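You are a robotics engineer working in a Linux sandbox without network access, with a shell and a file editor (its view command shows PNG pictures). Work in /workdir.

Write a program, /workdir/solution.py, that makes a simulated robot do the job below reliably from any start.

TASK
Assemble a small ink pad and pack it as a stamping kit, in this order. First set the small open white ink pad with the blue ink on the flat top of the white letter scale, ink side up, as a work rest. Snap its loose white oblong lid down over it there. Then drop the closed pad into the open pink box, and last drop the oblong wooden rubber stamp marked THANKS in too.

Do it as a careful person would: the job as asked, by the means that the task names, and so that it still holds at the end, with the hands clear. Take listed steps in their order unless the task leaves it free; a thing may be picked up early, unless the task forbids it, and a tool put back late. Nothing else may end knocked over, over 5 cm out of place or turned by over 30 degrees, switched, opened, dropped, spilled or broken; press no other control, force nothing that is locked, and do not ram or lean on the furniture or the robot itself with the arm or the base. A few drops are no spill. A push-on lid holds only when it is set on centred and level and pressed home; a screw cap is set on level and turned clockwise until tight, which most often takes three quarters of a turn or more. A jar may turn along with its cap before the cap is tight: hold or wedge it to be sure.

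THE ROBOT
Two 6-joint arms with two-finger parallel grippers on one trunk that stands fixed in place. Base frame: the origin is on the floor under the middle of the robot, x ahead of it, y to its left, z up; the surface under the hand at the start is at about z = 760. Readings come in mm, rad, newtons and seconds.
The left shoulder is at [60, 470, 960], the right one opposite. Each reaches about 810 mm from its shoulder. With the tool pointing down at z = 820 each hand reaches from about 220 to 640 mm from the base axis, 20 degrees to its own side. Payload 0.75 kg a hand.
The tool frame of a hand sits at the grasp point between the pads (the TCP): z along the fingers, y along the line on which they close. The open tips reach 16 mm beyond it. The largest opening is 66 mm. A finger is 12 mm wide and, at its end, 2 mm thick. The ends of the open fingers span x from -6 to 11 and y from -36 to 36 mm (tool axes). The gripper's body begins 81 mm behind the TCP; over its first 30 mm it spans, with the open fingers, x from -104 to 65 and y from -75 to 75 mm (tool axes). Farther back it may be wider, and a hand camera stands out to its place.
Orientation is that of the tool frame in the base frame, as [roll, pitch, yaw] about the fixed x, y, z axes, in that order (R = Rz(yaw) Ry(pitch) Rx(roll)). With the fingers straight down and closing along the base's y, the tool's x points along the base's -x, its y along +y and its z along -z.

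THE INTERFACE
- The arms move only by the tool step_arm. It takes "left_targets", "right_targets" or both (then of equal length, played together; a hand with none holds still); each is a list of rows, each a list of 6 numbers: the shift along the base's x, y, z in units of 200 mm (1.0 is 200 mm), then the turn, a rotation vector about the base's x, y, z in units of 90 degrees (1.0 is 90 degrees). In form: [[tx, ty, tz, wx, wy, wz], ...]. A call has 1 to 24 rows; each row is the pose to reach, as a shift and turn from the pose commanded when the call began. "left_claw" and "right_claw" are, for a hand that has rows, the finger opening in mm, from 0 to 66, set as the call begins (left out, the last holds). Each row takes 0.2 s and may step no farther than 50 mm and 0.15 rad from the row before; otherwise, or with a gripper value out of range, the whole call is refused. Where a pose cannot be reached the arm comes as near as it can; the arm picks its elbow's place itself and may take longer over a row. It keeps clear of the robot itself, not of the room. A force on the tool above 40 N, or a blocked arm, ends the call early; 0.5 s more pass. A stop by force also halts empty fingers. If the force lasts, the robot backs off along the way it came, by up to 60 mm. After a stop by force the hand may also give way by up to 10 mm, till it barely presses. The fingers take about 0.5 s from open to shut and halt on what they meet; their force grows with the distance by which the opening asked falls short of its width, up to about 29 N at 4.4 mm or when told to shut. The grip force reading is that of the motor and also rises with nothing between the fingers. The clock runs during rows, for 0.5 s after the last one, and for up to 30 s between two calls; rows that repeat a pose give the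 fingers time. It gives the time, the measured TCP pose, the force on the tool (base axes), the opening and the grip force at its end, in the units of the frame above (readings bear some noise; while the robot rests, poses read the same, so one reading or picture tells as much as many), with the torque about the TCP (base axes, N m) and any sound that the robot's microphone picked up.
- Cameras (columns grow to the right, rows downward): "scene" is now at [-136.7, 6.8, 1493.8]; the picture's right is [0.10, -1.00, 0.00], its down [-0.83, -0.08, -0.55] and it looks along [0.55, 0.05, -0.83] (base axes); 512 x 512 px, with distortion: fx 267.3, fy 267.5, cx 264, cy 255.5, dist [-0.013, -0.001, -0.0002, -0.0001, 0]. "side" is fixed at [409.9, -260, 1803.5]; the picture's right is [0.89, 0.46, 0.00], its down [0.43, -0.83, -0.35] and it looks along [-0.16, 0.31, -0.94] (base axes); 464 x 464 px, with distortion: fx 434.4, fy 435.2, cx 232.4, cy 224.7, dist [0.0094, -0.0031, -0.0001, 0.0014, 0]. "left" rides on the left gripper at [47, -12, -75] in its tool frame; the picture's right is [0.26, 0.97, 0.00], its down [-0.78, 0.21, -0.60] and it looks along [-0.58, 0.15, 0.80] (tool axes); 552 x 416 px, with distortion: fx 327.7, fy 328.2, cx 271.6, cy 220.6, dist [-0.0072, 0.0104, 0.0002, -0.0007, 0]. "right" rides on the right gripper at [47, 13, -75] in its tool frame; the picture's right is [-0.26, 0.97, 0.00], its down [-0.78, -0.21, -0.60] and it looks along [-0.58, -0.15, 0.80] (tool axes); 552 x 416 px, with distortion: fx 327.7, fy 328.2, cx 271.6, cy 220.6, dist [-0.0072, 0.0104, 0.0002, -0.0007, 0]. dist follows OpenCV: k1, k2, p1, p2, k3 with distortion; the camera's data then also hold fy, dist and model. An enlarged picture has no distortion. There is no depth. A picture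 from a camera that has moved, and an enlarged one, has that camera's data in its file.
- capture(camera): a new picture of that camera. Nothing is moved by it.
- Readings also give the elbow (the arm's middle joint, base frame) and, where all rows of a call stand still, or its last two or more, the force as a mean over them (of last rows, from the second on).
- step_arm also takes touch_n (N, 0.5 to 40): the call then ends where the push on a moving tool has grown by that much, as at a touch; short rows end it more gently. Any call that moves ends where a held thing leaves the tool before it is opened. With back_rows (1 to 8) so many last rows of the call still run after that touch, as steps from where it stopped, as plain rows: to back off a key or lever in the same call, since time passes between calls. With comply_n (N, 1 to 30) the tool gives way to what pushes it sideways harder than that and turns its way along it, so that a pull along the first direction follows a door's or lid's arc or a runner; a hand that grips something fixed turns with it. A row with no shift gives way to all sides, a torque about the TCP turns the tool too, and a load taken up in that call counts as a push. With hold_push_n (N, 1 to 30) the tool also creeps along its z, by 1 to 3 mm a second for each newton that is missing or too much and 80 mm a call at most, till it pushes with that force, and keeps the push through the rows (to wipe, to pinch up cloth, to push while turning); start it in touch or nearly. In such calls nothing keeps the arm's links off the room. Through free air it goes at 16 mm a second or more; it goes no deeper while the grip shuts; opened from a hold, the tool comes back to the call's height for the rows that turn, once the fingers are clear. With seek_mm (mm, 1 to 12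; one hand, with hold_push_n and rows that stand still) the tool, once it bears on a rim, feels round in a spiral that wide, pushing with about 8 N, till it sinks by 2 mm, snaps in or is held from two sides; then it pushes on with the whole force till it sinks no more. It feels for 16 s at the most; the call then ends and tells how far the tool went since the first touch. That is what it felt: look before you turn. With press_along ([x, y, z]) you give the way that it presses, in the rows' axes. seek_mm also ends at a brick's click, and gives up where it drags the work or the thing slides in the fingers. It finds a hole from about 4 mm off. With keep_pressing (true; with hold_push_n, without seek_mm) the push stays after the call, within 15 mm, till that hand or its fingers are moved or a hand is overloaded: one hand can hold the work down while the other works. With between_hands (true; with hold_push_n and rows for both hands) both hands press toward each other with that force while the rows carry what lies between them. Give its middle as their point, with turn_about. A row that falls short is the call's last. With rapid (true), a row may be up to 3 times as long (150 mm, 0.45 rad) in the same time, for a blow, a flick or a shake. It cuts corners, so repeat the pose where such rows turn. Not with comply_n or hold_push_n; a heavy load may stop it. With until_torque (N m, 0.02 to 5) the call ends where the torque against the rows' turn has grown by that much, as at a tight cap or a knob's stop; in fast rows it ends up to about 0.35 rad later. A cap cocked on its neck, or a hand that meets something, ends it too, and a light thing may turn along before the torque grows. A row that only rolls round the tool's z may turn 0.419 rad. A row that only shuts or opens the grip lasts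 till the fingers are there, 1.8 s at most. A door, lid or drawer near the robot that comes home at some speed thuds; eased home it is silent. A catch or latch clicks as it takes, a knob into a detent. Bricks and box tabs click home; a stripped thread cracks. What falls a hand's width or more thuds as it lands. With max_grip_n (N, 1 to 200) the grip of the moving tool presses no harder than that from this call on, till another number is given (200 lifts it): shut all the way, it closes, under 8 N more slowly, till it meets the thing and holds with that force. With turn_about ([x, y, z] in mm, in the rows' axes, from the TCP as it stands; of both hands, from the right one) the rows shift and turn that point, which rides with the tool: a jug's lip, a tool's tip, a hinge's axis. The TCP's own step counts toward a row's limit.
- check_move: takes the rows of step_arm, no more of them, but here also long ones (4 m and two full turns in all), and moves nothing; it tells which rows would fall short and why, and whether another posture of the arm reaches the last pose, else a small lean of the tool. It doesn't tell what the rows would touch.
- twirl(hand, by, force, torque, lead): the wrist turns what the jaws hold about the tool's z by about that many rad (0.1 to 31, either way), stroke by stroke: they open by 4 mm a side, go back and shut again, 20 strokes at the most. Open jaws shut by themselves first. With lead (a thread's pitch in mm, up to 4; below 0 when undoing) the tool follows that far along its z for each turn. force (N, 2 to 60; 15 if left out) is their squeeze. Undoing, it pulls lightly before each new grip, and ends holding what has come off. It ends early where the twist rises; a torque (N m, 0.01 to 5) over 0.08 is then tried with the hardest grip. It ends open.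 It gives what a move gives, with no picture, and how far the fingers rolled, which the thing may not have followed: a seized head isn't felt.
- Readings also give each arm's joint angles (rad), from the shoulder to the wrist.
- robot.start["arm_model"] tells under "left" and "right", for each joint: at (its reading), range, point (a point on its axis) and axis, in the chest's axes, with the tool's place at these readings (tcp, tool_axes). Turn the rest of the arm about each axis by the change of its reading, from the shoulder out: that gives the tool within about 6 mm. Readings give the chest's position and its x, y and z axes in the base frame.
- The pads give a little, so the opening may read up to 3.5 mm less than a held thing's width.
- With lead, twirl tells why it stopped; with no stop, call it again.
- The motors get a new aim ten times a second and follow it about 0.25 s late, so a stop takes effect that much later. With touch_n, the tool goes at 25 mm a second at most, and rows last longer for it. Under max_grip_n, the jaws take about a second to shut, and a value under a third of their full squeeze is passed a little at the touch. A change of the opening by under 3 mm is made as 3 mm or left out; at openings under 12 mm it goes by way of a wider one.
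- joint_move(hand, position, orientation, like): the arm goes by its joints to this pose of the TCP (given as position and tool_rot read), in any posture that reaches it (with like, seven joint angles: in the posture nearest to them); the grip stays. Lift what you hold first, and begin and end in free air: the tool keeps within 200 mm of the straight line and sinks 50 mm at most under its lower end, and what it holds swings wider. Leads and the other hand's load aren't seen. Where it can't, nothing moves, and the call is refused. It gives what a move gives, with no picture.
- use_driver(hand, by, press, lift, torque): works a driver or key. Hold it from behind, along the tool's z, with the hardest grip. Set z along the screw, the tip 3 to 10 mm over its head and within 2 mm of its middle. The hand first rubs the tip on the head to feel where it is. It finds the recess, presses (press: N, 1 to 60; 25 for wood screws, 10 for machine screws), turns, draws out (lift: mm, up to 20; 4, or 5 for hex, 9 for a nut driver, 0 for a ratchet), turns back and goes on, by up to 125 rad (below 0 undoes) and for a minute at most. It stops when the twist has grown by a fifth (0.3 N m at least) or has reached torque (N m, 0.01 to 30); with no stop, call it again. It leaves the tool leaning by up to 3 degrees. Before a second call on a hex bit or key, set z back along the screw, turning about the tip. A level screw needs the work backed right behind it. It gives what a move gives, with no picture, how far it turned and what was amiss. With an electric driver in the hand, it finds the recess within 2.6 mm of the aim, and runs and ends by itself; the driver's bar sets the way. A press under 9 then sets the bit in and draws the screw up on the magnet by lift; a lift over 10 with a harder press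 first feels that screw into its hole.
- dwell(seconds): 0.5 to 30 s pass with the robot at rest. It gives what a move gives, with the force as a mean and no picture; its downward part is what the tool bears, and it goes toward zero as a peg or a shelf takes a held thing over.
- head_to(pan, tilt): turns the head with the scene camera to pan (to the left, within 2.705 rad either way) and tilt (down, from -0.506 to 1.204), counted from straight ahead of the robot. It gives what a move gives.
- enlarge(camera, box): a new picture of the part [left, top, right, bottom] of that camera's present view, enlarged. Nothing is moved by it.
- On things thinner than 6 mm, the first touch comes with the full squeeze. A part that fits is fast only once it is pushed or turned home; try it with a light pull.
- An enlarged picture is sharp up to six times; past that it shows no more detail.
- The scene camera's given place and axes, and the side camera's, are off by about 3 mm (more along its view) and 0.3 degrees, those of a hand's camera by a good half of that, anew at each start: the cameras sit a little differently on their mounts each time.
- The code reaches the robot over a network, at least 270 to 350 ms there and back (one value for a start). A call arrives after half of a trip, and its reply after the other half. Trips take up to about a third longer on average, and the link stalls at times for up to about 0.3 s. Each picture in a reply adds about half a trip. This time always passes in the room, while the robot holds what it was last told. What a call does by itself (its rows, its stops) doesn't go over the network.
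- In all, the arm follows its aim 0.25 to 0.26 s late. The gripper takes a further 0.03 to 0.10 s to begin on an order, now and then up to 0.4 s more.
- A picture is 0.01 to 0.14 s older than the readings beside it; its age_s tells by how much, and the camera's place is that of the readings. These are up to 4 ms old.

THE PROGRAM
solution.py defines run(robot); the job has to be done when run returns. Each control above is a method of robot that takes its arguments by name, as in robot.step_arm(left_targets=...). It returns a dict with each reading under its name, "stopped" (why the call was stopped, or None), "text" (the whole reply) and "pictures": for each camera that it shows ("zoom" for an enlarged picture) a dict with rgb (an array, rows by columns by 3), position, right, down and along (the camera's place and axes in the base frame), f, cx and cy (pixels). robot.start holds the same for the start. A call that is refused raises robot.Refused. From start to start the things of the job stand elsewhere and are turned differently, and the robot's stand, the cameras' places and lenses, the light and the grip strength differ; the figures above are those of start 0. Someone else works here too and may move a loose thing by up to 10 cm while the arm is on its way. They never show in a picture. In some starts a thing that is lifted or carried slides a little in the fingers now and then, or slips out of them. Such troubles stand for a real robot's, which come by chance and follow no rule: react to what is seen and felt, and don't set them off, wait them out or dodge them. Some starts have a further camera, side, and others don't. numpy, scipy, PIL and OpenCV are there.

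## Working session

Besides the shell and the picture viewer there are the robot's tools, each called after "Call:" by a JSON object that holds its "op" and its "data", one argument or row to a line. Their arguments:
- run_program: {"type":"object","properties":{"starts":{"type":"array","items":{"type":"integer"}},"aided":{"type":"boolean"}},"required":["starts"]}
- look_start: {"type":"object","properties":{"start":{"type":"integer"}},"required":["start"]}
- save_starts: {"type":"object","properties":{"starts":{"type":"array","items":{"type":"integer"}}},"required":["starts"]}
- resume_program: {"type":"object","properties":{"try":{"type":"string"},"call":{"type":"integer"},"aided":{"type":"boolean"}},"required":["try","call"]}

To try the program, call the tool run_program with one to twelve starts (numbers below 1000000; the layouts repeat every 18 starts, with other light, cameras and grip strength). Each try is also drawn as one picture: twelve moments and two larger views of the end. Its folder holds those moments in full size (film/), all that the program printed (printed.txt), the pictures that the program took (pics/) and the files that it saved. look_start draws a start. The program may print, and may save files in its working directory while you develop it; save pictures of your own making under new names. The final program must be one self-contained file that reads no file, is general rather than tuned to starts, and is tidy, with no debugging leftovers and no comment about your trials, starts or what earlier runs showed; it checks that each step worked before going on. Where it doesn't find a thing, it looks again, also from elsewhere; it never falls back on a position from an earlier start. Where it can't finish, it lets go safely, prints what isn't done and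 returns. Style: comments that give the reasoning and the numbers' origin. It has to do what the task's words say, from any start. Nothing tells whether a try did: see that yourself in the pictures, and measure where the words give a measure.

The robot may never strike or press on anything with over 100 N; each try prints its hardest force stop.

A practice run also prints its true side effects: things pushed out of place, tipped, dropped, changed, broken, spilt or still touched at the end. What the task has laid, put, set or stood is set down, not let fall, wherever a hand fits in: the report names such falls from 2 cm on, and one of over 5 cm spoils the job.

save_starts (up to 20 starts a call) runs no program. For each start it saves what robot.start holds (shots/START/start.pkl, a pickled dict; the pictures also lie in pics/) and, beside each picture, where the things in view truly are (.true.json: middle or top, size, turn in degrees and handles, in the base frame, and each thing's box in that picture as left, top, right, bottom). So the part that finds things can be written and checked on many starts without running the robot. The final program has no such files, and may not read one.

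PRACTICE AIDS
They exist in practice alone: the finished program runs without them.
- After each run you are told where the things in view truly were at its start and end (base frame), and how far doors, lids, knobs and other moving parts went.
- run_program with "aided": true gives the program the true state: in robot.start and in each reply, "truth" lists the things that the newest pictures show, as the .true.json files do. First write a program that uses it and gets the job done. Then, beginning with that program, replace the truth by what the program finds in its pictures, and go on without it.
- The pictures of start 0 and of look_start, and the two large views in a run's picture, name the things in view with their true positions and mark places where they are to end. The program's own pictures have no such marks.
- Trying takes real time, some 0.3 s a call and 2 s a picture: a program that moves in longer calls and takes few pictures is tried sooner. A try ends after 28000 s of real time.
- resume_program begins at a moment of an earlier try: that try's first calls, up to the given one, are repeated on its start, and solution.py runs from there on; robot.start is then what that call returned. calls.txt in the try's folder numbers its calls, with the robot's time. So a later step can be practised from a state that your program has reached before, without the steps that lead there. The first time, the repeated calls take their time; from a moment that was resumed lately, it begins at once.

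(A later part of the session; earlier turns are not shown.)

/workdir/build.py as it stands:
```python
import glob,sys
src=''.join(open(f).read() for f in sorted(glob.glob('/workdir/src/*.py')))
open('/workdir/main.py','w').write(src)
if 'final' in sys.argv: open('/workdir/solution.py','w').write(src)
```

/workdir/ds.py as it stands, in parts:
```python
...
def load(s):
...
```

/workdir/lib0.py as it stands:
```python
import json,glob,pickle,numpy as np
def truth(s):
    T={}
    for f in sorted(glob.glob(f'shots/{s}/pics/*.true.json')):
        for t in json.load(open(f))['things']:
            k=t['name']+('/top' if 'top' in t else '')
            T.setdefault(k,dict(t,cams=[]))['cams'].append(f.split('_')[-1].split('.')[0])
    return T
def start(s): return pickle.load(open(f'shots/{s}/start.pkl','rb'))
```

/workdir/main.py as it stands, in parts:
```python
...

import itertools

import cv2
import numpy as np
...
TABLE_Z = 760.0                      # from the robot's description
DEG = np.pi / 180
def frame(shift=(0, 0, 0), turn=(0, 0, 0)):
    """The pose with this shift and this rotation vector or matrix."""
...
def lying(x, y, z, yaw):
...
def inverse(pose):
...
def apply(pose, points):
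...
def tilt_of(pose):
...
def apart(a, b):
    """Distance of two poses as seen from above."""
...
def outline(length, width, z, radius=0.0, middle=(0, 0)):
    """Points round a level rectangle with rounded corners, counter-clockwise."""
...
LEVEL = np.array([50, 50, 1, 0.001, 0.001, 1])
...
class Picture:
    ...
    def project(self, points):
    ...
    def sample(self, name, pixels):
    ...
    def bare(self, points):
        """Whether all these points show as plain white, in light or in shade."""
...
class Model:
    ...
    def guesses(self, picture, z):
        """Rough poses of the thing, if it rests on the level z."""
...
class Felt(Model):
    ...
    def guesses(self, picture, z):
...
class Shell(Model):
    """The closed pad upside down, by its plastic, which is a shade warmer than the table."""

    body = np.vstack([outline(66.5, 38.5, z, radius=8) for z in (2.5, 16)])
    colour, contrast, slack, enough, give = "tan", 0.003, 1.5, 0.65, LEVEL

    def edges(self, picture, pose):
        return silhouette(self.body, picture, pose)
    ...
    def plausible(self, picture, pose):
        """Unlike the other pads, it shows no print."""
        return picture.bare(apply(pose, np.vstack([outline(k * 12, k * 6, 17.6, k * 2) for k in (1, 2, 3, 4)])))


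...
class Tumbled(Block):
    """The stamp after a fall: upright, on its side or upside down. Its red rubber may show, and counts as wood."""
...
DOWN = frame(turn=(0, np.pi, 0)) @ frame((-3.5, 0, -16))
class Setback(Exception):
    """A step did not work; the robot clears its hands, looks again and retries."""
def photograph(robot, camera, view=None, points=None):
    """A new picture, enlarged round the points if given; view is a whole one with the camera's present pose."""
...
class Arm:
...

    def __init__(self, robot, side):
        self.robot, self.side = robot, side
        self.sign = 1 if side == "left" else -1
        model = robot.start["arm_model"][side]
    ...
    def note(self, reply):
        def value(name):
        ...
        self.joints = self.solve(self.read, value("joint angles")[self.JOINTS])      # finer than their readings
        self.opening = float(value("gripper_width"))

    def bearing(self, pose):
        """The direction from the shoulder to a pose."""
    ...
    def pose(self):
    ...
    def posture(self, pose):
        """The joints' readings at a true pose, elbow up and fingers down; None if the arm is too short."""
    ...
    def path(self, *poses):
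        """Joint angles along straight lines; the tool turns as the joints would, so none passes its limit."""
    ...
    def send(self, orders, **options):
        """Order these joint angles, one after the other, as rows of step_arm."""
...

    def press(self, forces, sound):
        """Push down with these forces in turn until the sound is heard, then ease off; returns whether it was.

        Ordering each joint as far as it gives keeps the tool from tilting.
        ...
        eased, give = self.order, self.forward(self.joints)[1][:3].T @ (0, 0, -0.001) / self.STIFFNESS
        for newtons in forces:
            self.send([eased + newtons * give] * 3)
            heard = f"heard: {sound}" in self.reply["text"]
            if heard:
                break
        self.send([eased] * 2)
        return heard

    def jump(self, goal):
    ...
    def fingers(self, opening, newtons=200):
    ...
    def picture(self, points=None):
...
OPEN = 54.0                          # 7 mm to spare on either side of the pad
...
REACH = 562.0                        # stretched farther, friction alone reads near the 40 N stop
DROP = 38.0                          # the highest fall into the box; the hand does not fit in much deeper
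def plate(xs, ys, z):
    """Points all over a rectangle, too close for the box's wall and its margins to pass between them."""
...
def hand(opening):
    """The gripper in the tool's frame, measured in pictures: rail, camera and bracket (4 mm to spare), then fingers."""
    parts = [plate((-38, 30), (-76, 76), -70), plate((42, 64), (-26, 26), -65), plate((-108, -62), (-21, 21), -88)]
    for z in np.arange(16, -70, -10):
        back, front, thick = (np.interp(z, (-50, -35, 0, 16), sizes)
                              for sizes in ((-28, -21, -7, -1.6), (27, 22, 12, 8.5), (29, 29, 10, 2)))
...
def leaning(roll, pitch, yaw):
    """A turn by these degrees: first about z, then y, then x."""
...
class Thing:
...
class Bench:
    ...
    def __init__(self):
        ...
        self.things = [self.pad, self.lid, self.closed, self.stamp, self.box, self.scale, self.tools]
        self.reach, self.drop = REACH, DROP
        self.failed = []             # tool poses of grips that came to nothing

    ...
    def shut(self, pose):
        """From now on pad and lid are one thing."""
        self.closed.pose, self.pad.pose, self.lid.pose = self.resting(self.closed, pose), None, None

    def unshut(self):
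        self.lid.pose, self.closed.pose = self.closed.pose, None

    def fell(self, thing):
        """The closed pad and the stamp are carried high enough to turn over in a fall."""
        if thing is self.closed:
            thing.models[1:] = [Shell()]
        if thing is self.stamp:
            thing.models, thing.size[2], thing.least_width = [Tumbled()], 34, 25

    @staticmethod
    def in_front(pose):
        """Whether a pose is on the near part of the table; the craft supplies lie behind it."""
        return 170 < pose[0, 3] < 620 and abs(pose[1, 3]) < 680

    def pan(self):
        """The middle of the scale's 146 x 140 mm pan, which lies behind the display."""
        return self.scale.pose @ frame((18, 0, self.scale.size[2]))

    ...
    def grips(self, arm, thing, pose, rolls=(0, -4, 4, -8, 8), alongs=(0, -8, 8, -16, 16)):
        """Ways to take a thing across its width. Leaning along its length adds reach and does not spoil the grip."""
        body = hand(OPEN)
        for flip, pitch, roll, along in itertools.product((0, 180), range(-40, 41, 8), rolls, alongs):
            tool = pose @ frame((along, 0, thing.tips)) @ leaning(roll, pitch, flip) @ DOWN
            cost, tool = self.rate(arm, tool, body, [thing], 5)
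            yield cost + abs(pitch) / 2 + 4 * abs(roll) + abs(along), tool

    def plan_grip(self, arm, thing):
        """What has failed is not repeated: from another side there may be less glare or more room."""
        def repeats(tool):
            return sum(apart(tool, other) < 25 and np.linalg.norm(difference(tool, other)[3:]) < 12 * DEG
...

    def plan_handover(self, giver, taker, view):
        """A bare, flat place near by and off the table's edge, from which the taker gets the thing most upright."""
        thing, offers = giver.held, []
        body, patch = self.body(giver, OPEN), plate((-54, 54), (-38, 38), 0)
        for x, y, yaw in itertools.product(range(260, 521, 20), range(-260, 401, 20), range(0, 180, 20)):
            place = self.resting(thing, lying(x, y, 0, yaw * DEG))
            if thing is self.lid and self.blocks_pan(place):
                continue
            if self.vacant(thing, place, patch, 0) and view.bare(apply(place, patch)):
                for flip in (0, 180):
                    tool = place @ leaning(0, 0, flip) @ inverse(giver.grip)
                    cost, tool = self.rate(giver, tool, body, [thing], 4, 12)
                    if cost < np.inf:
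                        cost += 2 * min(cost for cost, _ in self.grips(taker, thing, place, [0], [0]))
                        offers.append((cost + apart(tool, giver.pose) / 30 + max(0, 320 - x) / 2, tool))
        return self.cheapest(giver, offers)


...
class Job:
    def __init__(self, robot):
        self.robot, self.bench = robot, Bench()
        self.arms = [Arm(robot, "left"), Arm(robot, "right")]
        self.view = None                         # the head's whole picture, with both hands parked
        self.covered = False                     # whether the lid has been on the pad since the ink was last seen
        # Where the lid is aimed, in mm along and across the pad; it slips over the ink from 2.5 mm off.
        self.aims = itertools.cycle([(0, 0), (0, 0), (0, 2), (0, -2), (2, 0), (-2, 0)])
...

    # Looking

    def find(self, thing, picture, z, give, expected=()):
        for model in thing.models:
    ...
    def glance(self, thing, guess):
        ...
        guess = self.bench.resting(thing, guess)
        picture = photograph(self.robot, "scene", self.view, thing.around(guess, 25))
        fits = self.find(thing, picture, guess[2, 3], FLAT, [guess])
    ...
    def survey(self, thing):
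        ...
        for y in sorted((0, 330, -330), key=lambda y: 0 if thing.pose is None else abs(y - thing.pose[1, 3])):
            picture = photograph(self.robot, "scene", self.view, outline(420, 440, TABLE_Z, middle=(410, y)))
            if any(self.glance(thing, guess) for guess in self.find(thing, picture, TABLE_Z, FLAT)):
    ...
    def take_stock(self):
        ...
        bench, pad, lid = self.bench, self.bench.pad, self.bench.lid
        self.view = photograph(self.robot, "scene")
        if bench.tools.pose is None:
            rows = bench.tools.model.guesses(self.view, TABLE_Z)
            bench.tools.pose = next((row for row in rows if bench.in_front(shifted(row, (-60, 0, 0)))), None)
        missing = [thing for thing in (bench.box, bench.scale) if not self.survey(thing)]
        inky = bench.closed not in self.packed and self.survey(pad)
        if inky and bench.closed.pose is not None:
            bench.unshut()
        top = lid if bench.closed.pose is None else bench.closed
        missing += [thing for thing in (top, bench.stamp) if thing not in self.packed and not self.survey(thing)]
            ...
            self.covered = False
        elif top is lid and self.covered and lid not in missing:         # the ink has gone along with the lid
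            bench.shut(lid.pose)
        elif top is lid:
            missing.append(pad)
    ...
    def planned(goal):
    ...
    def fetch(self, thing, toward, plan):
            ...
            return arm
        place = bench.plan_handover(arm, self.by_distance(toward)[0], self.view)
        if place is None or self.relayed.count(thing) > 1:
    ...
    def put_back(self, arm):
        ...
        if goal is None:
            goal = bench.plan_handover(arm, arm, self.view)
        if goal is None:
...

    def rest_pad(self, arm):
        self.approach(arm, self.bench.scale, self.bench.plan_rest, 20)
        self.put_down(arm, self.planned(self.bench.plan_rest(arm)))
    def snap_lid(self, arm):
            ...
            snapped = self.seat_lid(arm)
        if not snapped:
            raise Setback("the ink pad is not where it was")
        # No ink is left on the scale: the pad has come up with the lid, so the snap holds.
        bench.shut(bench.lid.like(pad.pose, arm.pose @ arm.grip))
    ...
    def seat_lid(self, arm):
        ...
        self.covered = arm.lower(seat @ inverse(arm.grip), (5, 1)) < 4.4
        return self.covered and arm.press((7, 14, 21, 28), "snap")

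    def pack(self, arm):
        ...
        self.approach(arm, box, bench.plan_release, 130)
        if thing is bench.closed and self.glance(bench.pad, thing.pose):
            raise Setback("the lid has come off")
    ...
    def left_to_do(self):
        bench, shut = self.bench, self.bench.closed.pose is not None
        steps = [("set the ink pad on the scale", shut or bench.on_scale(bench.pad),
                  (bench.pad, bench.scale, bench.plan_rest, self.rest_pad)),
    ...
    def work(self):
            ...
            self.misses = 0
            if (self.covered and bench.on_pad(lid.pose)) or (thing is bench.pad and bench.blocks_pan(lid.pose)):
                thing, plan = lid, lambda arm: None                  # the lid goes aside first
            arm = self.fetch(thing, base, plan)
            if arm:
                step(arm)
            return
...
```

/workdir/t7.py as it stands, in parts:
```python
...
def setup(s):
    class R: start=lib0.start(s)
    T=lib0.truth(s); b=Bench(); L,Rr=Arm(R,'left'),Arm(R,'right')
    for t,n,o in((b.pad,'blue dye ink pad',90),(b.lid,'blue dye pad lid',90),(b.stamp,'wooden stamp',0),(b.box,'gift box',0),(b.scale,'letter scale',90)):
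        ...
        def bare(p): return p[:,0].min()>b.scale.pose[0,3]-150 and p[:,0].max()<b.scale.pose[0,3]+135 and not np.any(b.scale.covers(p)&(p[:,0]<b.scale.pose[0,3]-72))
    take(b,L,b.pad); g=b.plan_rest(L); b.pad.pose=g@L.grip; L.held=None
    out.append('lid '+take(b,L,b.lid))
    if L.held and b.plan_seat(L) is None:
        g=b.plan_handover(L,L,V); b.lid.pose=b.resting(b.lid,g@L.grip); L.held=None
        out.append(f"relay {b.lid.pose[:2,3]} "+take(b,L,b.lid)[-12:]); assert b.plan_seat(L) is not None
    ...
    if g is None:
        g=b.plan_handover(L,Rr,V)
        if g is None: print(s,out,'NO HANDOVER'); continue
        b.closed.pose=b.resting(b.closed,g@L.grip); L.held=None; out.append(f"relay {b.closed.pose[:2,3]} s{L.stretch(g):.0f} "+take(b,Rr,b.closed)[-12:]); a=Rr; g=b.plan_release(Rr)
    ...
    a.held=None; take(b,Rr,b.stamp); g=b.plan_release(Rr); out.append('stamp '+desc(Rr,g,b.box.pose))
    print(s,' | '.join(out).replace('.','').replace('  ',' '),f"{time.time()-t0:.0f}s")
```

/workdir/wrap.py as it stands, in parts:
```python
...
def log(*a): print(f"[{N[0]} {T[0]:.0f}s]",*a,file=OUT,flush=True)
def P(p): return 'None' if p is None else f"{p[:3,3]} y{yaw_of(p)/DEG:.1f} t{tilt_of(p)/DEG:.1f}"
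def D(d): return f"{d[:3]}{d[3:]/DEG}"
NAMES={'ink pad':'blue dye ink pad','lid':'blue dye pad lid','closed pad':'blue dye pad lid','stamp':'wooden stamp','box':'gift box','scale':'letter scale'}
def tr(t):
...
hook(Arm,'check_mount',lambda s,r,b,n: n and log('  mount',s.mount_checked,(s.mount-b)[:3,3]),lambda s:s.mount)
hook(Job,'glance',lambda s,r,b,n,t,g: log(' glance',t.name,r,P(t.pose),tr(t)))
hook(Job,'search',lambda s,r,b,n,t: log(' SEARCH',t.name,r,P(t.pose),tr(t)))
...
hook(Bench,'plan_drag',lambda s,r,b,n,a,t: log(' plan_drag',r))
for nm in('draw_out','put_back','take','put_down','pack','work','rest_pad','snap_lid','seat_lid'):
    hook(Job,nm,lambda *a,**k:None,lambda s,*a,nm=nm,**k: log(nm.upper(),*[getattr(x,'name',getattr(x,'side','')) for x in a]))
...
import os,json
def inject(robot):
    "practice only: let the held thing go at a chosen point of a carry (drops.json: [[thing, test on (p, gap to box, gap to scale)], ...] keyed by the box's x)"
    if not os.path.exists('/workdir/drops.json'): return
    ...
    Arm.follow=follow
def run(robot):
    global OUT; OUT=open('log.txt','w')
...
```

```bash
cd /workdir && python3 build.py final && cat sub.py && cat > ed.py <<'E'
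from sub import *
sub(G,"import itertools\n","import itertools\nimport re\n")
# sounds
sub(A,'''    def __init__(self, robot, side):
        self.robot, self.side = robot, side
''','''    def __init__(self, robot, side, sounds):
        self.robot, self.side = robot, side
        self.sounds = sounds                     # the lid's snaps and pops so far; both arms add to this list
''')
sub(A,'''        self.opening = float(value("gripper_width"))
''','''        self.opening = float(value("gripper_width"))
        self.sounds += re.findall("snap|pop", " ".join(re.findall("heard:.*", reply["text"])))
''')
sub(A,'''    def press(self, forces, sound):
        """Push down with these forces in turn until the sound is heard, then ease off; returns whether it was.
''','''    def press(self, forces):
        """Push down with these forces in turn until a snap is heard, then ease off; returns whether it was.
''')
sub(A,'''        for newtons in forces:
            self.send([eased + newtons * give] * 3)
            heard = f"heard: {sound}" in self.reply["text"]
            if heard:
                break
        self.send([eased] * 2)
        return heard
''','''        before = len(self.sounds)
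        for newtons in forces:
            if "snap" not in self.sounds[before:]:
                self.send([eased + newtons * give] * 3)
        self.send([eased] * 2)
        return "snap" in self.sounds[before:]
''')
# vision
sub(V,'''    """The closed pad upside down, by its plastic, which is a shade warmer than the table."""

    body = np.vstack([outline(66.5, 38.5, z, radius=8) for z in (2.5, 16)])
    colour, contrast, slack, enough, give = "tan", 0.003, 1.5, 0.65, LEVEL

''','''    """The lid, the pad or both upside down, by their plastic, which is a shade warmer than the table."""

    colour, contrast, slack, enough, give = "tan", 0.003, 1.5, 0.65, LEVEL

    def __init__(self, bottom, top):
        self.top, self.body = top, np.vstack([outline(66.5, 38.5, z, radius=8) for z in (bottom, top)])

''')
sub(V,"outline(k * 12, k * 6, 17.6, k * 2)","outline(k * 12, k * 6, self.top, k * 2)")
# bench
sub(B,'''    for z in np.arange(16, -70, -10):
''','''    parts += [outline(90, 90, z) for z in range(-110, -251, -20)]        # the wrist comes low in a steep lean
    for z in np.arange(16, -70, -10):
''')
sub(B,'''        self.closed.pose, self.pad.pose, self.lid.pose = self.resting(self.closed, pose), None, None

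    def unshut(self):
        self.lid.pose, self.closed.pose = self.closed.pose, None

    def fell(self, thing):
        """The closed pad and the stamp are carried high enough to turn over in a fall."""
        if thing is self.closed:
            thing.models[1:] = [Shell()]
        if thing is self.stamp:
            thing.models, thing.size[2], thing.least_width = [Tumbled()], 34, 25
''','''        self.closed.pose, self.pad.pose, self.lid.pose = self.resting(self.closed, pose), None, None
        del self.pad.models[1:], self.lid.models[1:]

    def unshut(self):
        """The lid has come off: it may still lie on the pad, or either may have fallen."""
        self.pad.pose, self.lid.pose, self.closed.pose = self.closed.pose, self.closed.pose, None
        self.fell(self.pad)
        self.fell(self.lid)

    def fell(self, thing):
        """It may have turned over, and then looks different."""
        if thing is self.stamp:
            thing.models, thing.size[2], thing.least_width = [Tumbled()], 34, 25
        else:
            thing.models[1:] = [Shell(*{self.pad: (7, 11.5), self.lid: (3, 12), self.closed: (2.5, 16)}[thing])]

    def to_turn(self, thing):
        """Whether a thing lies upside down, and that matters."""
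        return isinstance(thing.model, Shell) and thing is not self.closed
''')
sub(B,'''        """Ways to take a thing across its width. Leaning along its length adds reach and does not spoil the grip."""
        body = hand(OPEN)
        for flip, pitch, roll, along in itertools.product((0, 180), range(-40, 41, 8), rolls, alongs):
            tool = pose @ frame((along, 0, thing.tips)) @ leaning(roll, pitch, flip) @ DOWN
            cost, tool = self.rate(arm, tool, body, [thing], 5)
            yield cost + abs(pitch) / 2 + 4 * abs(roll) + abs(along), tool
''','''        """Ways to take a thing across its width. Leaning along its length adds reach and does not spoil the grip.

        What is to be turned over is best taken with the hand leaning all the way against that turn.
        """
        body = hand(OPEN)
        for flip, pitch, roll, along in itertools.product((0, 180), range(-40, 41, 8), rolls, alongs):
            tool = pose @ leaning(0, 0, flip) @ frame((along, 0, thing.tips)) @ leaning(roll, pitch, 0) @ DOWN
            cost, tool = self.rate(arm, tool, body, [thing], 5)
            yield cost + (2 * (40 - pitch) if self.to_turn(thing) else abs(pitch) / 2) + 4 * abs(roll) + abs(along), tool
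''')
sub(B,'''    def plan_handover(self, giver, taker, view):
        """A bare, flat place near by and off the table's edge, from which the taker gets the thing most upright."""
        thing, offers = giver.held, []
        body, patch = self.body(giver, OPEN), plate((-54, 54), (-38, 38), 0)
        for x, y, yaw in itertools.product(range(260, 521, 20), range(-260, 401, 20), range(0, 180, 20)):
            place = self.resting(thing, lying(x, y, 0, yaw * DEG))
            if thing is self.lid and self.blocks_pan(place):
                continue
            if self.vacant(thing, place, patch, 0) and view.bare(apply(place, patch)):
                for flip in (0, 180):
                    tool = place @ leaning(0, 0, flip) @ inverse(giver.grip)
                    cost, tool = self.rate(giver, tool, body, [thing], 4, 12)
                    if cost < np.inf:
                        cost += 2 * min(cost for cost, _ in self.grips(taker, thing, place, [0], [0]))
                        offers.append((cost + apart(tool, giver.pose) / 30 + max(0, 320 - x) / 2, tool))
        return self.cheapest(giver, offers)
''','''    def spots(self, arm):
        """Bare, flat places for the held thing, with their cost: those near by and off the table's edge are best."""
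        thing, patch = arm.held, plate((-54, 54), (-38, 38), 0)
        for x, y, yaw in itertools.product(range(260, 521, 20), range(-260, 401, 20), range(0, 180, 20)):
            place = self.resting(thing, lying(x, y, 0, yaw * DEG))
            if (not (thing is self.lid and self.blocks_pan(place))
                    and self.vacant(thing, place, patch, 0) and self.view.bare(apply(place, patch))):
                for flip in (0, 180):
                    yield apart(place, arm.pose) / 30 + max(0, 320 - x) / 2, place @ leaning(0, 0, flip)

    def plan_handover(self, giver, taker):
        """Set the held thing down where the taker gets the best grip on it."""
        thing, body, offers = giver.held, self.body(giver, OPEN), []
        for price, place in self.spots(giver):
            cost, tool = self.rate(giver, place @ inverse(giver.grip), body, [thing], 4, 12)
            if cost < np.inf:
                offers.append((price + cost + 2 * min(c for c, _ in self.grips(taker, thing, place, [0], [0])), tool))
        return self.cheapest(giver, offers)

    def plan_turn(self, arm):
        """Hold the thing on end just above a spot, 25 degrees past upright: from 10 degrees on it tips over."""
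        body, offers = self.body(arm, OPEN), []
        tipped = frame((0, 0, 40)) @ leaning(0, 115 * np.sign(arm.grip[0, 0]), 0) @ inverse(arm.grip)
        for price, place in self.spots(arm):
            cost, tool = self.rate(arm, place @ tipped, body, [arm.held], 12, 25)
            if apply(tool, (0, 0, -250))[0] < 500:               # the wrist stays off the craft supplies
                offers.append((price + cost, tool))
        return self.cheapest(arm, offers)
''')
sub(B,'''        self.reach, self.drop = REACH, DROP
''','''        self.view = None             # the head's whole picture, with both hands parked
        self.reach, self.drop = REACH, DROP
''')
# job
sub(J,'''        self.arms = [Arm(robot, "left"), Arm(robot, "right")]
        self.view = None                         # the head's whole picture, with both hands parked
''','''        self.sounds = []
        self.arms = [Arm(robot, side, self.sounds) for side in ("left", "right")]
''')
sub(J,'''    # Looking

''','''    # Looking and listening

    def popped(self):
        """Whether the lid has been heard to come off since it last snapped on."""
        return self.sounds[-1:] == ["pop"]

''')
sub(J,'"scene", self.view, thing.around(guess, 25))','"scene", self.bench.view, thing.around(guess, 25))')
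sub(J,'"scene", self.view, outline(420, 440, TABLE_Z, middle=(410, y)))','"scene", self.bench.view, outline(420, 440, TABLE_Z, middle=(410, y)))')
sub(J,'''        self.view = photograph(self.robot, "scene")
''','''        bench.view = photograph(self.robot, "scene")
''')
sub(J,"guesses(self.view, TABLE_Z)","guesses(bench.view, TABLE_Z)")
sub(J,'''        inky = bench.closed not in self.packed and self.survey(pad)
        if inky and bench.closed.pose is not None:
            bench.unshut()
''','''        if bench.closed.pose is not None and (self.popped() or (bench.closed not in self.packed and self.survey(pad))):
            bench.unshut()
            self.packed.clear()
        inky = bench.closed.pose is None and self.survey(pad)
''')
sub(J,'''        elif top is lid and self.covered and lid not in missing:         # the ink has gone along with the lid
            bench.shut(lid.pose)
''','''        elif top is lid and self.covered and lid not in missing and not self.popped():
            bench.shut(lid.pose)                 # the ink has gone along with the lid
''')
sub(J,"self.by_distance(toward)[0], self.view)","self.by_distance(toward)[0])")
sub(J,"bench.plan_handover(arm, arm, self.view)","bench.plan_handover(arm, arm)")
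sub(J,'''    def rest_pad(self, arm):
''','''    def turn_over(self, arm):
        """Let go, the thing tips between the open fingers and comes to lie the right way up."""
        self.travel(arm, self.planned(self.bench.plan_turn(arm)))
        self.let_go(arm, 66)

    def rest_pad(self, arm):
''')
sub(J,'''        if not snapped:
            raise Setback("the ink pad is not where it was")
''','''        if not snapped or self.popped():
            bench.fell(pad)
            raise Setback("the ink pad is not where it was")
''')
sub(J,'arm.press((7, 14, 21, 28), "snap")','arm.press((7, 14, 21, 28))')
sub(J,"if thing is bench.closed and self.glance(bench.pad, thing.pose):","if thing is bench.closed and (self.popped() or self.glance(bench.pad, thing.pose)):")
sub(J,"shut or bench.on_scale(bench.pad),","shut or (bench.on_scale(bench.pad) and not bench.to_turn(bench.pad)),")
sub(J,'''            if (self.covered and bench.on_pad(lid.pose)) or (thing is bench.pad and bench.blocks_pan(lid.pose)):
                thing, plan = lid, lambda arm: None                  # the lid goes aside first
''','''            if (self.covered and bench.on_pad(lid.pose)) or (thing is bench.pad and bench.blocks_pan(lid.pose)):
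                thing, plan = lid, lambda arm: None                  # the lid goes aside first
            elif bench.to_turn(thing):
                base, plan, step = thing, bench.plan_turn, self.turn_over
''')
E
python3 ed.py && python3 build.py && awk 'length>120' main.py
```

```text
def sub(f,a,b):
    s=open(f).read(); assert s.count(a)==1,(f,a,s.count(a)); open(f,'w').write(s.replace(a,b))
G,V,A,B,J='src/a_geometry.py','src/b_vision.py','src/c_arm.py','src/d_bench.py','src/e_job.py'
            yield cost + (2 * (40 - pitch) if self.to_turn(thing) else abs(pitch) / 2) + 4 * abs(roll) + abs(along), tool
```

```bash
cd /workdir && cat > ed.py <<'E'
from sub import *
sub(B,'''            yield cost + (2 * (40 - pitch) if self.to_turn(thing) else abs(pitch) / 2) + 4 * abs(roll) + abs(along), tool
''','''            cost += 2 * (40 - pitch) if self.to_turn(thing) else abs(pitch) / 2
            yield cost + 4 * abs(roll) + abs(along), tool
''')
sub(J,"bench, shut = self.bench, self.bench.closed.pose is not None\n","bench, shut = self.bench, self.bench.closed.pose is not None and not self.popped()\n")
sub(V,'''        """Unlike the other pads, it shows no print."""
        return picture.bare(apply(pose, np.vstack([outline(k * 12, k * 6, self.top, k * 2) for k in (1, 2, 3, 4)])))
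''','''        """It shows no print, not even one that a sheen has paled."""
        points = apply(pose, np.vstack([outline(k * 12, k * 6, self.top, k * 2) for k in (1, 2, 3, 4)]))
        return picture.bare(points) and picture.sample("blue", picture.project(points)).max() < 0.02
''')
E
python3 ed.py && python3 build.py && awk 'length>120' main.py
sed -i "s/Arm(R,'left'),Arm(R,'right')/Arm(R,'left',[]),Arm(R,'right',[])/; s/plan_handover(L,L,V)/plan_handover(L,L)/; s/plan_handover(L,Rr,V)/plan_handover(L,Rr)/; s/^    take(b,L,b.pad); g=b.plan_rest/    b.view=V; take(b,L,b.pad); g=b.plan_rest/" t7.py
cat > t14.py <<'E'
"offline: can a flipped lid be turned over from random places?"
from t7 import *
rng=np.random.default_rng(int(sys.argv[1]))
for s in rng.integers(0,18,int(sys.argv[2])):
    t0=time.time(); R,b,L,Rr=setup(s)
    class V:
        @staticmethod
        def bare(p): return p[:,0].min()>b.scale.pose[0,3]-150 and p[:,0].max()<b.scale.pose[0,3]+135 and not np.any(b.scale.covers(p)&(p[:,0]<b.scale.pose[0,3]-72))
    b.view=V; t=b.lid; b.pad.pose=lying(*b.pan()[:3,3],0); b.fell(t); t.model=t.models[1]
    while 1:
        p=b.resting(t,lying(rng.uniform(270,500),rng.uniform(-100,400),0,rng.uniform(0,3.14)))
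        if b.vacant(t,p,t.underside,3): break
    t.pose=p; out=[f"{p[:3,3]}"]
    for k in range(4):
        for a in sorted((L,Rr),key=lambda a:np.hypot(*(a.shoulder-t.pose[:3,3])[:2])):
            a.held=None; d=take(b,a,t)
            if a.held: break
        out.append(d)
        if not a.held: break
        a.joints=a.posture(t.pose@inverse(a.grip))
        g=b.plan_turn(a)
        if g is not None:
            o=g@a.grip; out.append(f"TURN at {o[:3,3]} lean {180-tilt_of(g)/DEG:.0f} dir {np.degrees(np.arctan2(g[1,2],g[0,2])):.0f} j{np.round(a.posture(g)*10)}"); break
        g=b.plan_handover(a,a)
        if g is None: out.append('NO HANDOVER'); break
        t.pose=b.resting(t,g@a.grip); a.held=None; out.append(f"relay {t.pose[:2,3]}")
    print(s,' | '.join(out).replace('.','').replace('  ',' '),f"{time.time()-t0:.0f}s",flush=True)
E
export OMP_NUM_THREADS=1; python3 t14.py 1 14 > o1.txt 2>&1 & python3 t7.py 0 1 2 3 4 5 6 7 > o2.txt 2>&1; wait; cat o1.txt o2.txt
```

```text
8 [382 390 760] | l[0 0 3] p-40 r0 s473 | TURN at [400 380 800] lean 75 dir 40 j[ 9  7 23 -15 13 30] 2s
9 [307 385 760] | l[-0 -0 3] p40 r0 s249 | TURN at [320 400 800] lean 75 dir -0 j[ 10  9 29 -22 17 -26] 1s
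13 [297 212 778] | l[-0 -0 3] p-40 r0 s491 | TURN at [320 340 800] lean 75 dir -40 j[-1 9 29 24 18 27] 2s
17 [411 359 760] | l[-0 -0 3] p40 r0 s501 | TURN at [440 360 800] lean 75 dir -60 j[ -3  7 23 18 13 -30] 2s
0 [418 326 760] | l[0 0 3] p40 r0 s319 | TURN at [420 340 800] lean 75 dir -80 j[ -2  7 21 14 13 -28] 2s
2 [330 320 760] | l[-0 0 3] p40 r-0 s268 | TURN at [320 340 800] lean 75 dir -40 j[-1 9 29 24 18 27] 1s
14 [314 301 760] | l[-0 0 3] p40 r0 s383 | TURN at [320 320 800] lean 75 dir -100 j[ -2  7 22 12 14 -29] 2s
17 [289 328 760] | l[-0 -0 3] p-32 r0 s387 | TURN at [320 340 811] lean 83 dir -40 j[-1 10 28 23 19 26] 2s
4 [417 303 760] | l[ 0 -0 3] p-40 r0 s532 | TURN at [440 300 800] lean 75 dir 20 j[ 9  7 22 -18 13 29] 2s
5 [425 360 760] | l[-0 0 3] p-40 r0 s521 | TURN at [440 360 800] lean 75 dir -60 j[ -3  7 23 18 13 -30] 1s
15 [447  6 760] | l[8 0 7] p24 r-4 s507 | relay [400 320] | l[-0 0 3] p40 r-0 s514 | TURN at [420 320 800] lean 75 dir -80 j[ -2  7 21 15 13 -28] 10s
7 [311 98 760] | l[0 0 8] p-24 r-7 s432 | relay [320 360] | l[ 0 -0 3] p-40 r0 s418 | TURN at [320 360 800] lean 75 dir -0 j[ 11  8 28 -21 15 -27] 6s
4 [415 305 760] | l[-0 0 3] p40 r0 s426 | TURN at [440 320 800] lean 75 dir 20 j[ 9  7 23 -19 13 30] 2s
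14 [448 296 760] | l[ 0 -0 7] p-32 r0 s538 | relay [400 320] | l[ 0 -0 3] p-40 r0 s514 | TURN at [420 320 800] lean 75 dir -80 j[ -2  7 21 15 13 -28] 9s
0 lid l[ 0 -0 3] p-8 r4 s558 | relay [280  0] s523 p0 r-0 s521 | pad r[ 0 20 31] p-0 r-15 s502 | stamp r[ -0 -19 31] p0 r15 s495 5s
1 lid l[0 0 3] p-24 r0 s533 | relay [380 320] p0 r-0 s356 | relay [320 20] s523 p8 r-0 s530 | pad r[-20 -1 32] p15 r-2 s483 | stamp r[23 -0 31] p-15 r0 s524 13s
2 lid l[0 0 3] p-24 r0 s533 | relay [380 320] p0 r-0 s356 | relay [320 20] s523 p-8 r0 s530 | pad r[20 -1 32] p-15 r-2 s486 | stamp r[-23  0 31] p15 r-0 s526 12s
3 lid l[0 0 3] p-32 r0 s547 | relay [320 20] ] p0 r0 s523 | relay [320 20] s523 p-8 r0 s530 | pad r[ 1 -20 32] p2 r15 s508 | stamp r[ 0 23 31] p0 r-15 s548 11s
4 lid l[0 0 3] p-32 r0 s560 | relay [360 260] ] p0 r0 s370 | relay [320 -20] s556 p0 r-0 s523 | pad r[ 0 20 31] p-0 r-15 s469 | stamp r[ -0 -19 31] p0 r15 s423 15s
5 lid l[ 8 -0 5] p-8 r8 s553 | relay [360 320] ] p0 r0 s340 | pad l[-20 -1 44] p14 r-20 s534 | stamp r[23 -0 31] p-15 r0 s523 7s
6 lid l[0 0 3] p-24 r0 s533 | relay [360 320] p0 r-0 s338 | pad l[ 1 -20 44] p20 r14 s553 | stamp r[ 0 23 31] p0 r-15 s479 8s
7 lid l[0 0 3] p-8 r0 s533 | pad l[20 0 37] p-19 r0 s555 | stamp r[-19  0 31] p15 r-0 s531 1s
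```

```bash
cd /workdir && python3 - <<'E'
s=open('wrap.py').read()
s=s.replace("for nm in('draw_out',","for nm in('turn_over','draw_out',")
s=s.replace("def run(robot):",'''def flips(robot):
    "practice only: turn things upside down first, or pop the lid (flips.json keyed by the box's x)"
    if not os.path.exists('/workdir/flips.json'): return
    plans=json.load(open('/workdir/flips.json')); key=str(int(next(t for t in robot.start['truth'] if t['name']=='gift box' and 'centre' in t)['centre'][0]))
    todo=list(plans.get(key,plans.get('*',[]))); log('FLIPS',key,todo)
    _to=Bench.to_turn; Bench.to_turn=lambda b,t: t.name in todo or _to(b,t)
    _turn=Job.turn_over
    def turn(j,arm):
        t=arm.held; _turn(j,arm); log('TURNED',np.round(arm.joints,2).tolist())
        for c in ('scene',arm.side): j.robot.capture(camera=c); log('  after',tr(t))
        if t.name in todo: todo.remove(t.name); j.bench.fell(t)
    Job.turn_over=turn
    _take=Job.take
    def take(j,arm,t):
        _take(j,arm,t)
        if t is j.bench.closed and 'pop' in todo:
            todo.remove('pop'); log('INJECTED POP'); arm.fingers(0,200); arm.fingers(0,200)
    Job.take=take
def run(robot):''').replace("    inject(robot)\n","    inject(robot); flips(robot)\n")
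s=s.replace("log(' glance',t.name,r,","log(' glance',t.name,r,type(t.model).__name__,")
open('wrap.py','w').write(s)
import lib0,json
for k in range(18): print(k,lib0.truth(k)['gift box']['centre'][:2],lib0.truth(k)['blue dye pad lid']['centre'][:2],lib0.truth(k)['blue dye ink pad']['centre'][:2],end=' | ')
E
cat rep.py; cat solution_wrap.py
```

```text
0 [378.0, -95.0] [460.0, 40.0] [345.0, 450.0] | 1 [420.0, -128.0] [460.0, 40.0] [436.0, 397.0] | 2 [407.0, -111.0] [460.0, 40.0] [271.0, 340.0] | 3 [446.0, -120.0] [510.0, 40.0] [352.0, 318.0] | 4 [420.0, -216.0] [460.0, -10.0] [426.0, 312.0] | 5 [353.0, -64.0] [460.0, 40.0] [378.0, 326.0] | 6 [328.0, -99.0] [460.0, 40.0] [413.0, 441.0] | 7 [376.0, -42.0] [460.0, 90.0] [362.0, 439.0] | 8 [321.0, -55.0] [460.0, 40.0] [441.0, 412.0] | 9 [336.0, -76.0] [460.0, 40.0] [438.0, 296.0] | 10 [310.0, -80.0] [460.0, 40.0] [435.0, 377.0] | 11 [388.0, -90.0] [460.0, 40.0] [347.0, 337.0] | 12 [414.0, -174.0] [460.0, -10.0] [356.0, 300.0] | 13 [321.0, -65.0] [460.0, 40.0] [374.0, 312.0] | 14 [347.0, -18.0] [510.0, 40.0] [462.0, 321.0] | 15 [356.0, -116.0] [510.0, 40.0] [414.0, 366.0] | 16 [313.0, -69.0] [460.0, 40.0] [418.0, 316.0] | 17 [289.0, -127.0] [460.0, 40.0] [426.0, 471.0] | "rep.py RUN: compact view of recovery events"
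import sys,re
for r in sys.argv[1:]:
    print('==',r); last=None
    for l in open(f'runs/{r}/log.txt'):
        if re.search('INJECT|PRINT|DRAW|plan_drag|SEARCH|PUT_BACK|STOPPED|Trace|look.*False|UNSEEN',l) or (last and re.search(r' look |TAKE',l)):
            last=re.search('INJECT|DRAW|plan_drag|SEARCH',l) or (last and 'TAKE' in l)
            l=re.sub(r'err .* sh ','sh ',l); l=re.sub(r' +',' ',l.strip()).replace('.0,',',').replace('.0 ',' ').replace('[ ','[')
            print(l[:150])
import sys; sys.path.insert(0,'/workdir')
from wrap import run
```

```bash
cd /workdir && echo '{"376":["ink pad"],"336":["lid"],"388":["pop"]}' > flips.json && cp solution_wrap.py solution.py
```

```text
(no output)
```

Call:
{"op": "run_program", "data": {
  "starts": [115,117,119],
  "aided": true
}}

```text
start 115: the program ran to its end; ended at 503 s after 235 calls; force stops 0; side effects: none; picture: runs/036_start115/film.png
truly, at the start (base frame, mm): blue dye ink pad middle [362.0, 439.0, 767.0], turned 171.0 degrees; letter scale pan top [388.0, 220.0, 778.0], turned -90.0 degrees; gift box top [376.0, -42.0, 764.0], turned -47.0 degrees; wooden stamp middle [336.0, -317.0, 772.0], turned -29.0 degrees; gift box middle [376.0, -42.0, 808.0], turned -47.0 degrees; letter scale middle [370.0, 220.0, 769.0], turned -90.0 degrees; letter scale tare button middle [284.0, 165.0, 779.0], slid to -0.0 (shut 0.0, open 2.0); blue dye pad lid middle [460.0, 90.0, 766.0], turned -90.0 degrees; pink dye pad lid middle [589.0, -157.0, 778.0], turned -66.0 degrees; pink dye ink pad middle [589.0, -157.0, 773.0], turned -66.0 degrees; coral dye pad lid middle [606.0, -194.0, 778.0], turned -66.0 degrees; coral dye ink pad middle [606.0, -194.0, 773.0], turned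 -66.0 degrees; yellow blending tool middle [560.0, -305.0, 796.0], turned -90.0 degrees; orange card flap middle [635.0, -25.0, 768.0], turned to -0.0 degrees (shut 0.0, open 178.0); orange greeting card middle [677.0, -38.0, 767.0], turned -111.0 degrees; pink blending tool middle [630.0, -305.0, 796.0], turned -90.0 degrees
truly, at the end (base frame, mm): blue dye ink pad middle [390.0, -55.0, 771.0], turned -48.0 degrees; letter scale pan top [388.0, 220.0, 778.0], turned -90.0 degrees; gift box top [376.0, -42.0, 764.0], turned -47.0 degrees; wooden stamp middle [358.0, -23.0, 776.0], turned 43.0 degrees; letter scale middle [370.0, 220.0, 769.0], turned -90.0 degrees; letter scale tare button middle [284.0, 165.0, 779.0], slid to -0.0 (shut 0.0, open 2.0); yellow blending tool middle [560.0, -305.0, 796.0], turned -90.0 degrees; clear top plate middle [382.0, 722.0, 761.0], turned -92.0 degrees; blue cleaning cloth middle [358.0, -742.0, 761.0], its own corners [[251.0, -645.0, 761.0], [259.0, -843.0, 761.0], [458.0, -835.0, 761.0], [450.0, -638.0, 761.0]], 100% lying open; cream card panel middle [595.0, -535.0, 760.0], turned -87.0 degrees; peach card blank front middle [610.0, 515.0, 764.0], turned to 2.4 degrees (shut 0.0, open 178.0); peach card blank middle [610.0, 515.0, 760.0], turned -92.0 degrees; pink blending tool middle [630.0, -305.0, 796.0], turned -90.0 degrees
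truly, parts that move: letter scale tare button slides from 0 (shut) to 2 (open) mm: -0 at the start, -0 to -0 on the way, -0 at the end; orange card flap turns from 0 (shut) to 178 (open) degrees: -0 at the start, -0 to -0 on the way, -0 at the end; leaf folder flap turns from 0 (shut) to 178 (open) degrees: -0 at the start, -0 to -0 on the way, -0 at the end; peach card blank front turns from 0 (shut) to 178 (open) degrees: 2.4 at the start, 2.4 to 2.4 on the way, 2.4 at the end; top paper chest drawer slides from 0 (shut) to 495 (open) mm: 0 at the start, 0 to 0 on the way, 0 at the end; flower folder flap turns from 0 (shut) to 178 (open) degrees: -0 at the start, -0 to -0 on the way, -0 at the end; dragonfly greeting card front turns from 0 (shut) to 178 (open) degrees: -0 at the start, -0 to -0 on the way, -0 at the end; top tool chest drawer slides from 0 (shut) to 495 (open) mm: 0 at the start, 0 to 0 on the way, 0 at the end
110 Setback: the left hand stopped in row 1 (left hand): the held thing left the tool; the commanded pose is now the measured one
235 Done.

start 117: the program ran to its end; ended at 1764 s after 840 calls; force stops 5, the hardest at 40 N; side effects: none; picture: runs/036_start117/film.png
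truly, at the start (base frame, mm): blue dye ink pad middle [438.0, 296.0, 767.0], turned 80.0 degrees; letter scale pan top [388.0, 170.0, 778.0], turned -90.0 degrees; gift box top [336.0, -76.0, 764.0], turned 173.0 degrees; wooden stamp middle [383.0, -307.0, 772.0], turned -98.0 degrees; gift box middle [336.0, -76.0, 808.0], turned 173.0 degrees; letter scale tare button middle [284.0, 115.0, 779.0], slid to -0.0 (shut 0.0, open 2.0); letter scale middle [370.0, 170.0, 769.0], turned -90.0 degrees; blue dye pad lid middle [460.0, 40.0, 766.0], turned -90.0 degrees; pink dye pad lid middle [589.0, -207.0, 778.0], turned -66.0 degrees; pink dye ink pad middle [589.0, -207.0, 773.0], turned -66.0 degrees; coral dye pad lid middle [606.0, -244.0, 778.0], turned -66.0 degrees; coral dye ink pad middle [606.0, -244.0, 773.0], turned -66.0 degrees; orange card flap middle [635.0, -75.0, 768.0], turned to -0.0 degrees (shut 0.0, open 178.0); yellow blending tool middle [560.0, -355.0, 796.0], turned -90.0 degrees; orange greeting card middle [677.0, -88.0, 767.0], turned -111.0 degrees; leaf folder flap middle [657.0, 239.0, 769.0], turned to -0.0 degrees (shut 0.0, open 178.0)
truly, at the end (base frame, mm): 
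truly, parts that move: letter scale tare button slides from 0 (shut) to 2 (open) mm: -0 at the start, -0 to -0 on the way, -0 at the end; orange card flap turns from 0 (shut) to 178 (open) degrees: -0 at the start, -0 to -0 on the way, -0 at the end; leaf folder flap turns from 0 (shut) to 178 (open) degrees: -0 at the start, -0 to -0 on the way, -0 at the end; peach card blank front turns from 0 (shut) to 178 (open) degrees: 2.4 at the start, 2.4 to 2.4 on the way, 2.4 at the end; flower folder flap turns from 0 (shut) to 178 (open) degrees: -0 at the start, -0 to -0 on the way, -0 at the end; dragonfly greeting card front turns from 0 (shut) to 178 (open) degrees: -0 at the start, -0 to -0 on the way, -0 at the end; top paper chest drawer slides from 0 (shut) to 495 (open) mm: 0 at the start, 0 to 0 on the way, 0 at the end; embosser crank turns from 0 (shut) to 360 (open) degrees: -0 at the start, -0 to -0 on the way, -0 at the end
129 Setback: the left hand stopped in row 1 (left hand): the force on the tool passed its limit at 40 N (the readings are from after the stop); the commanded pose is now the measured one
161 Setback: no hand gets to the place
186 Setback: no hand gets to the place
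280 Setback: the lid does not go on
321 Setback: no hand gets to the place
353 Setback: no hand gets to the place
445 Setback: the lid does not go on
481 Setback: a finger landed on something beside the lid
509 Setback: no hand gets to the place
547 Setback: the left hand stopped in row 1 (left hand): the force on the tool passed its limit at 40 N (the readings are from after the stop); the commanded pose is now the measured one
586 Setback: the left hand stopped in row 1 (left hand): the force on the tool passed its limit at 40 N (the readings are from after the stop); the commanded pose is now the measured one
613 Setback: no hand gets to the place
648 Setback: the left hand stopped in row 1 (left hand): the force on the tool passed its limit at 40 N (the readings are from after the stop); the commanded pose is now the measured one
741 Setback: the lid does not go on
784 Setback: the left hand stopped in row 1 (left hand): the force on the tool passed its limit at 40 N (the readings are from after the stop); the commanded pose is now the measured one
809 Setback: no hand gets to the place
835 Setback: no hand gets to the place
840 Not done: snap the lid on; drop the closed pad into the box; drop the stamp into the box

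start 119: the program ran to its end; ended at 446 s after 216 calls; force stops 0; side effects: none; picture: runs/036_start119/film.png
truly, at the start (base frame, mm): blue dye ink pad middle [347.0, 337.0, 767.0], turned 61.0 degrees; letter scale pan top [388.0, 170.0, 778.0], turned -90.0 degrees; gift box top [388.0, -90.0, 764.0], turned 27.0 degrees; wooden stamp middle [444.0, -258.0, 772.0], turned 98.0 degrees; gift box middle [388.0, -90.0, 808.0], turned 27.0 degrees; letter scale middle [370.0, 170.0, 769.0], turned -90.0 degrees; blue dye pad lid middle [460.0, 40.0, 766.0], turned -90.0 degrees; pink dye pad lid middle [589.0, -207.0, 778.0], turned -66.0 degrees; pink dye ink pad middle [589.0, -207.0, 773.0], turned -66.0 degrees; coral dye pad lid middle [606.0, -244.0, 778.0], turned -66.0 degrees; coral dye ink pad middle [606.0, -244.0, 773.0], turned -66.0 degrees; yellow blending tool middle [560.0, -355.0, 796.0], turned -90.0 degrees; orange card flap middle [635.0, -75.0, 768.0], turned to -0.0 degrees (shut 0.0, open 178.0)
truly, at the end (base frame, mm): blue dye ink pad middle [377.0, -73.0, 771.0], turned -63.0 degrees; letter scale pan top [388.0, 170.0, 778.0], turned -90.0 degrees; gift box top [388.0, -90.0, 764.0], turned 27.0 degrees; wooden stamp middle [399.0, -113.0, 776.0], turned 27.0 degrees; yellow blending tool middle [560.0, -355.0, 796.0], turned -90.0 degrees; letter scale middle [370.0, 170.0, 769.0], turned -90.0 degrees; clear top plate middle [382.0, 672.0, 761.0], turned -92.0 degrees; gift box middle [388.0, -90.0, 808.0], turned 27.0 degrees; peach card blank front middle [610.0, 465.0, 764.0], turned to 2.4 degrees (shut 0.0, open 178.0); peach card blank middle [610.0, 465.0, 760.0], turned -92.0 degrees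; pink blending tool middle [630.0, -355.0, 796.0], turned -90.0 degrees; blue dye pad lid middle [377.0, -73.0, 776.0], turned 118.0 degrees
truly, parts that move: orange card flap turns from 0 (shut) to 178 (open) degrees: -0 at the start, -0 to -0 on the way, -0 at the end; peach card blank front turns from 0 (shut) to 178 (open) degrees: 2.4 at the start, 2.4 to 2.4 on the way, 2.4 at the end; letter scale tare button slides from 0 (shut) to 2 (open) mm: -0 at the start, -0 to -0 on the way, -0 at the end; leaf folder flap turns from 0 (shut) to 178 (open) degrees: -0 at the start, -0 to -0 on the way, -0 at the end; flower folder flap turns from 0 (shut) to 178 (open) degrees: -0 at the start, -0 to -0 on the way, -0 at the end; dragonfly greeting card front turns from 0 (shut) to 178 (open) degrees: -0 at the start, -0 to -0 on the way, -0 at the end
216 Done.
```

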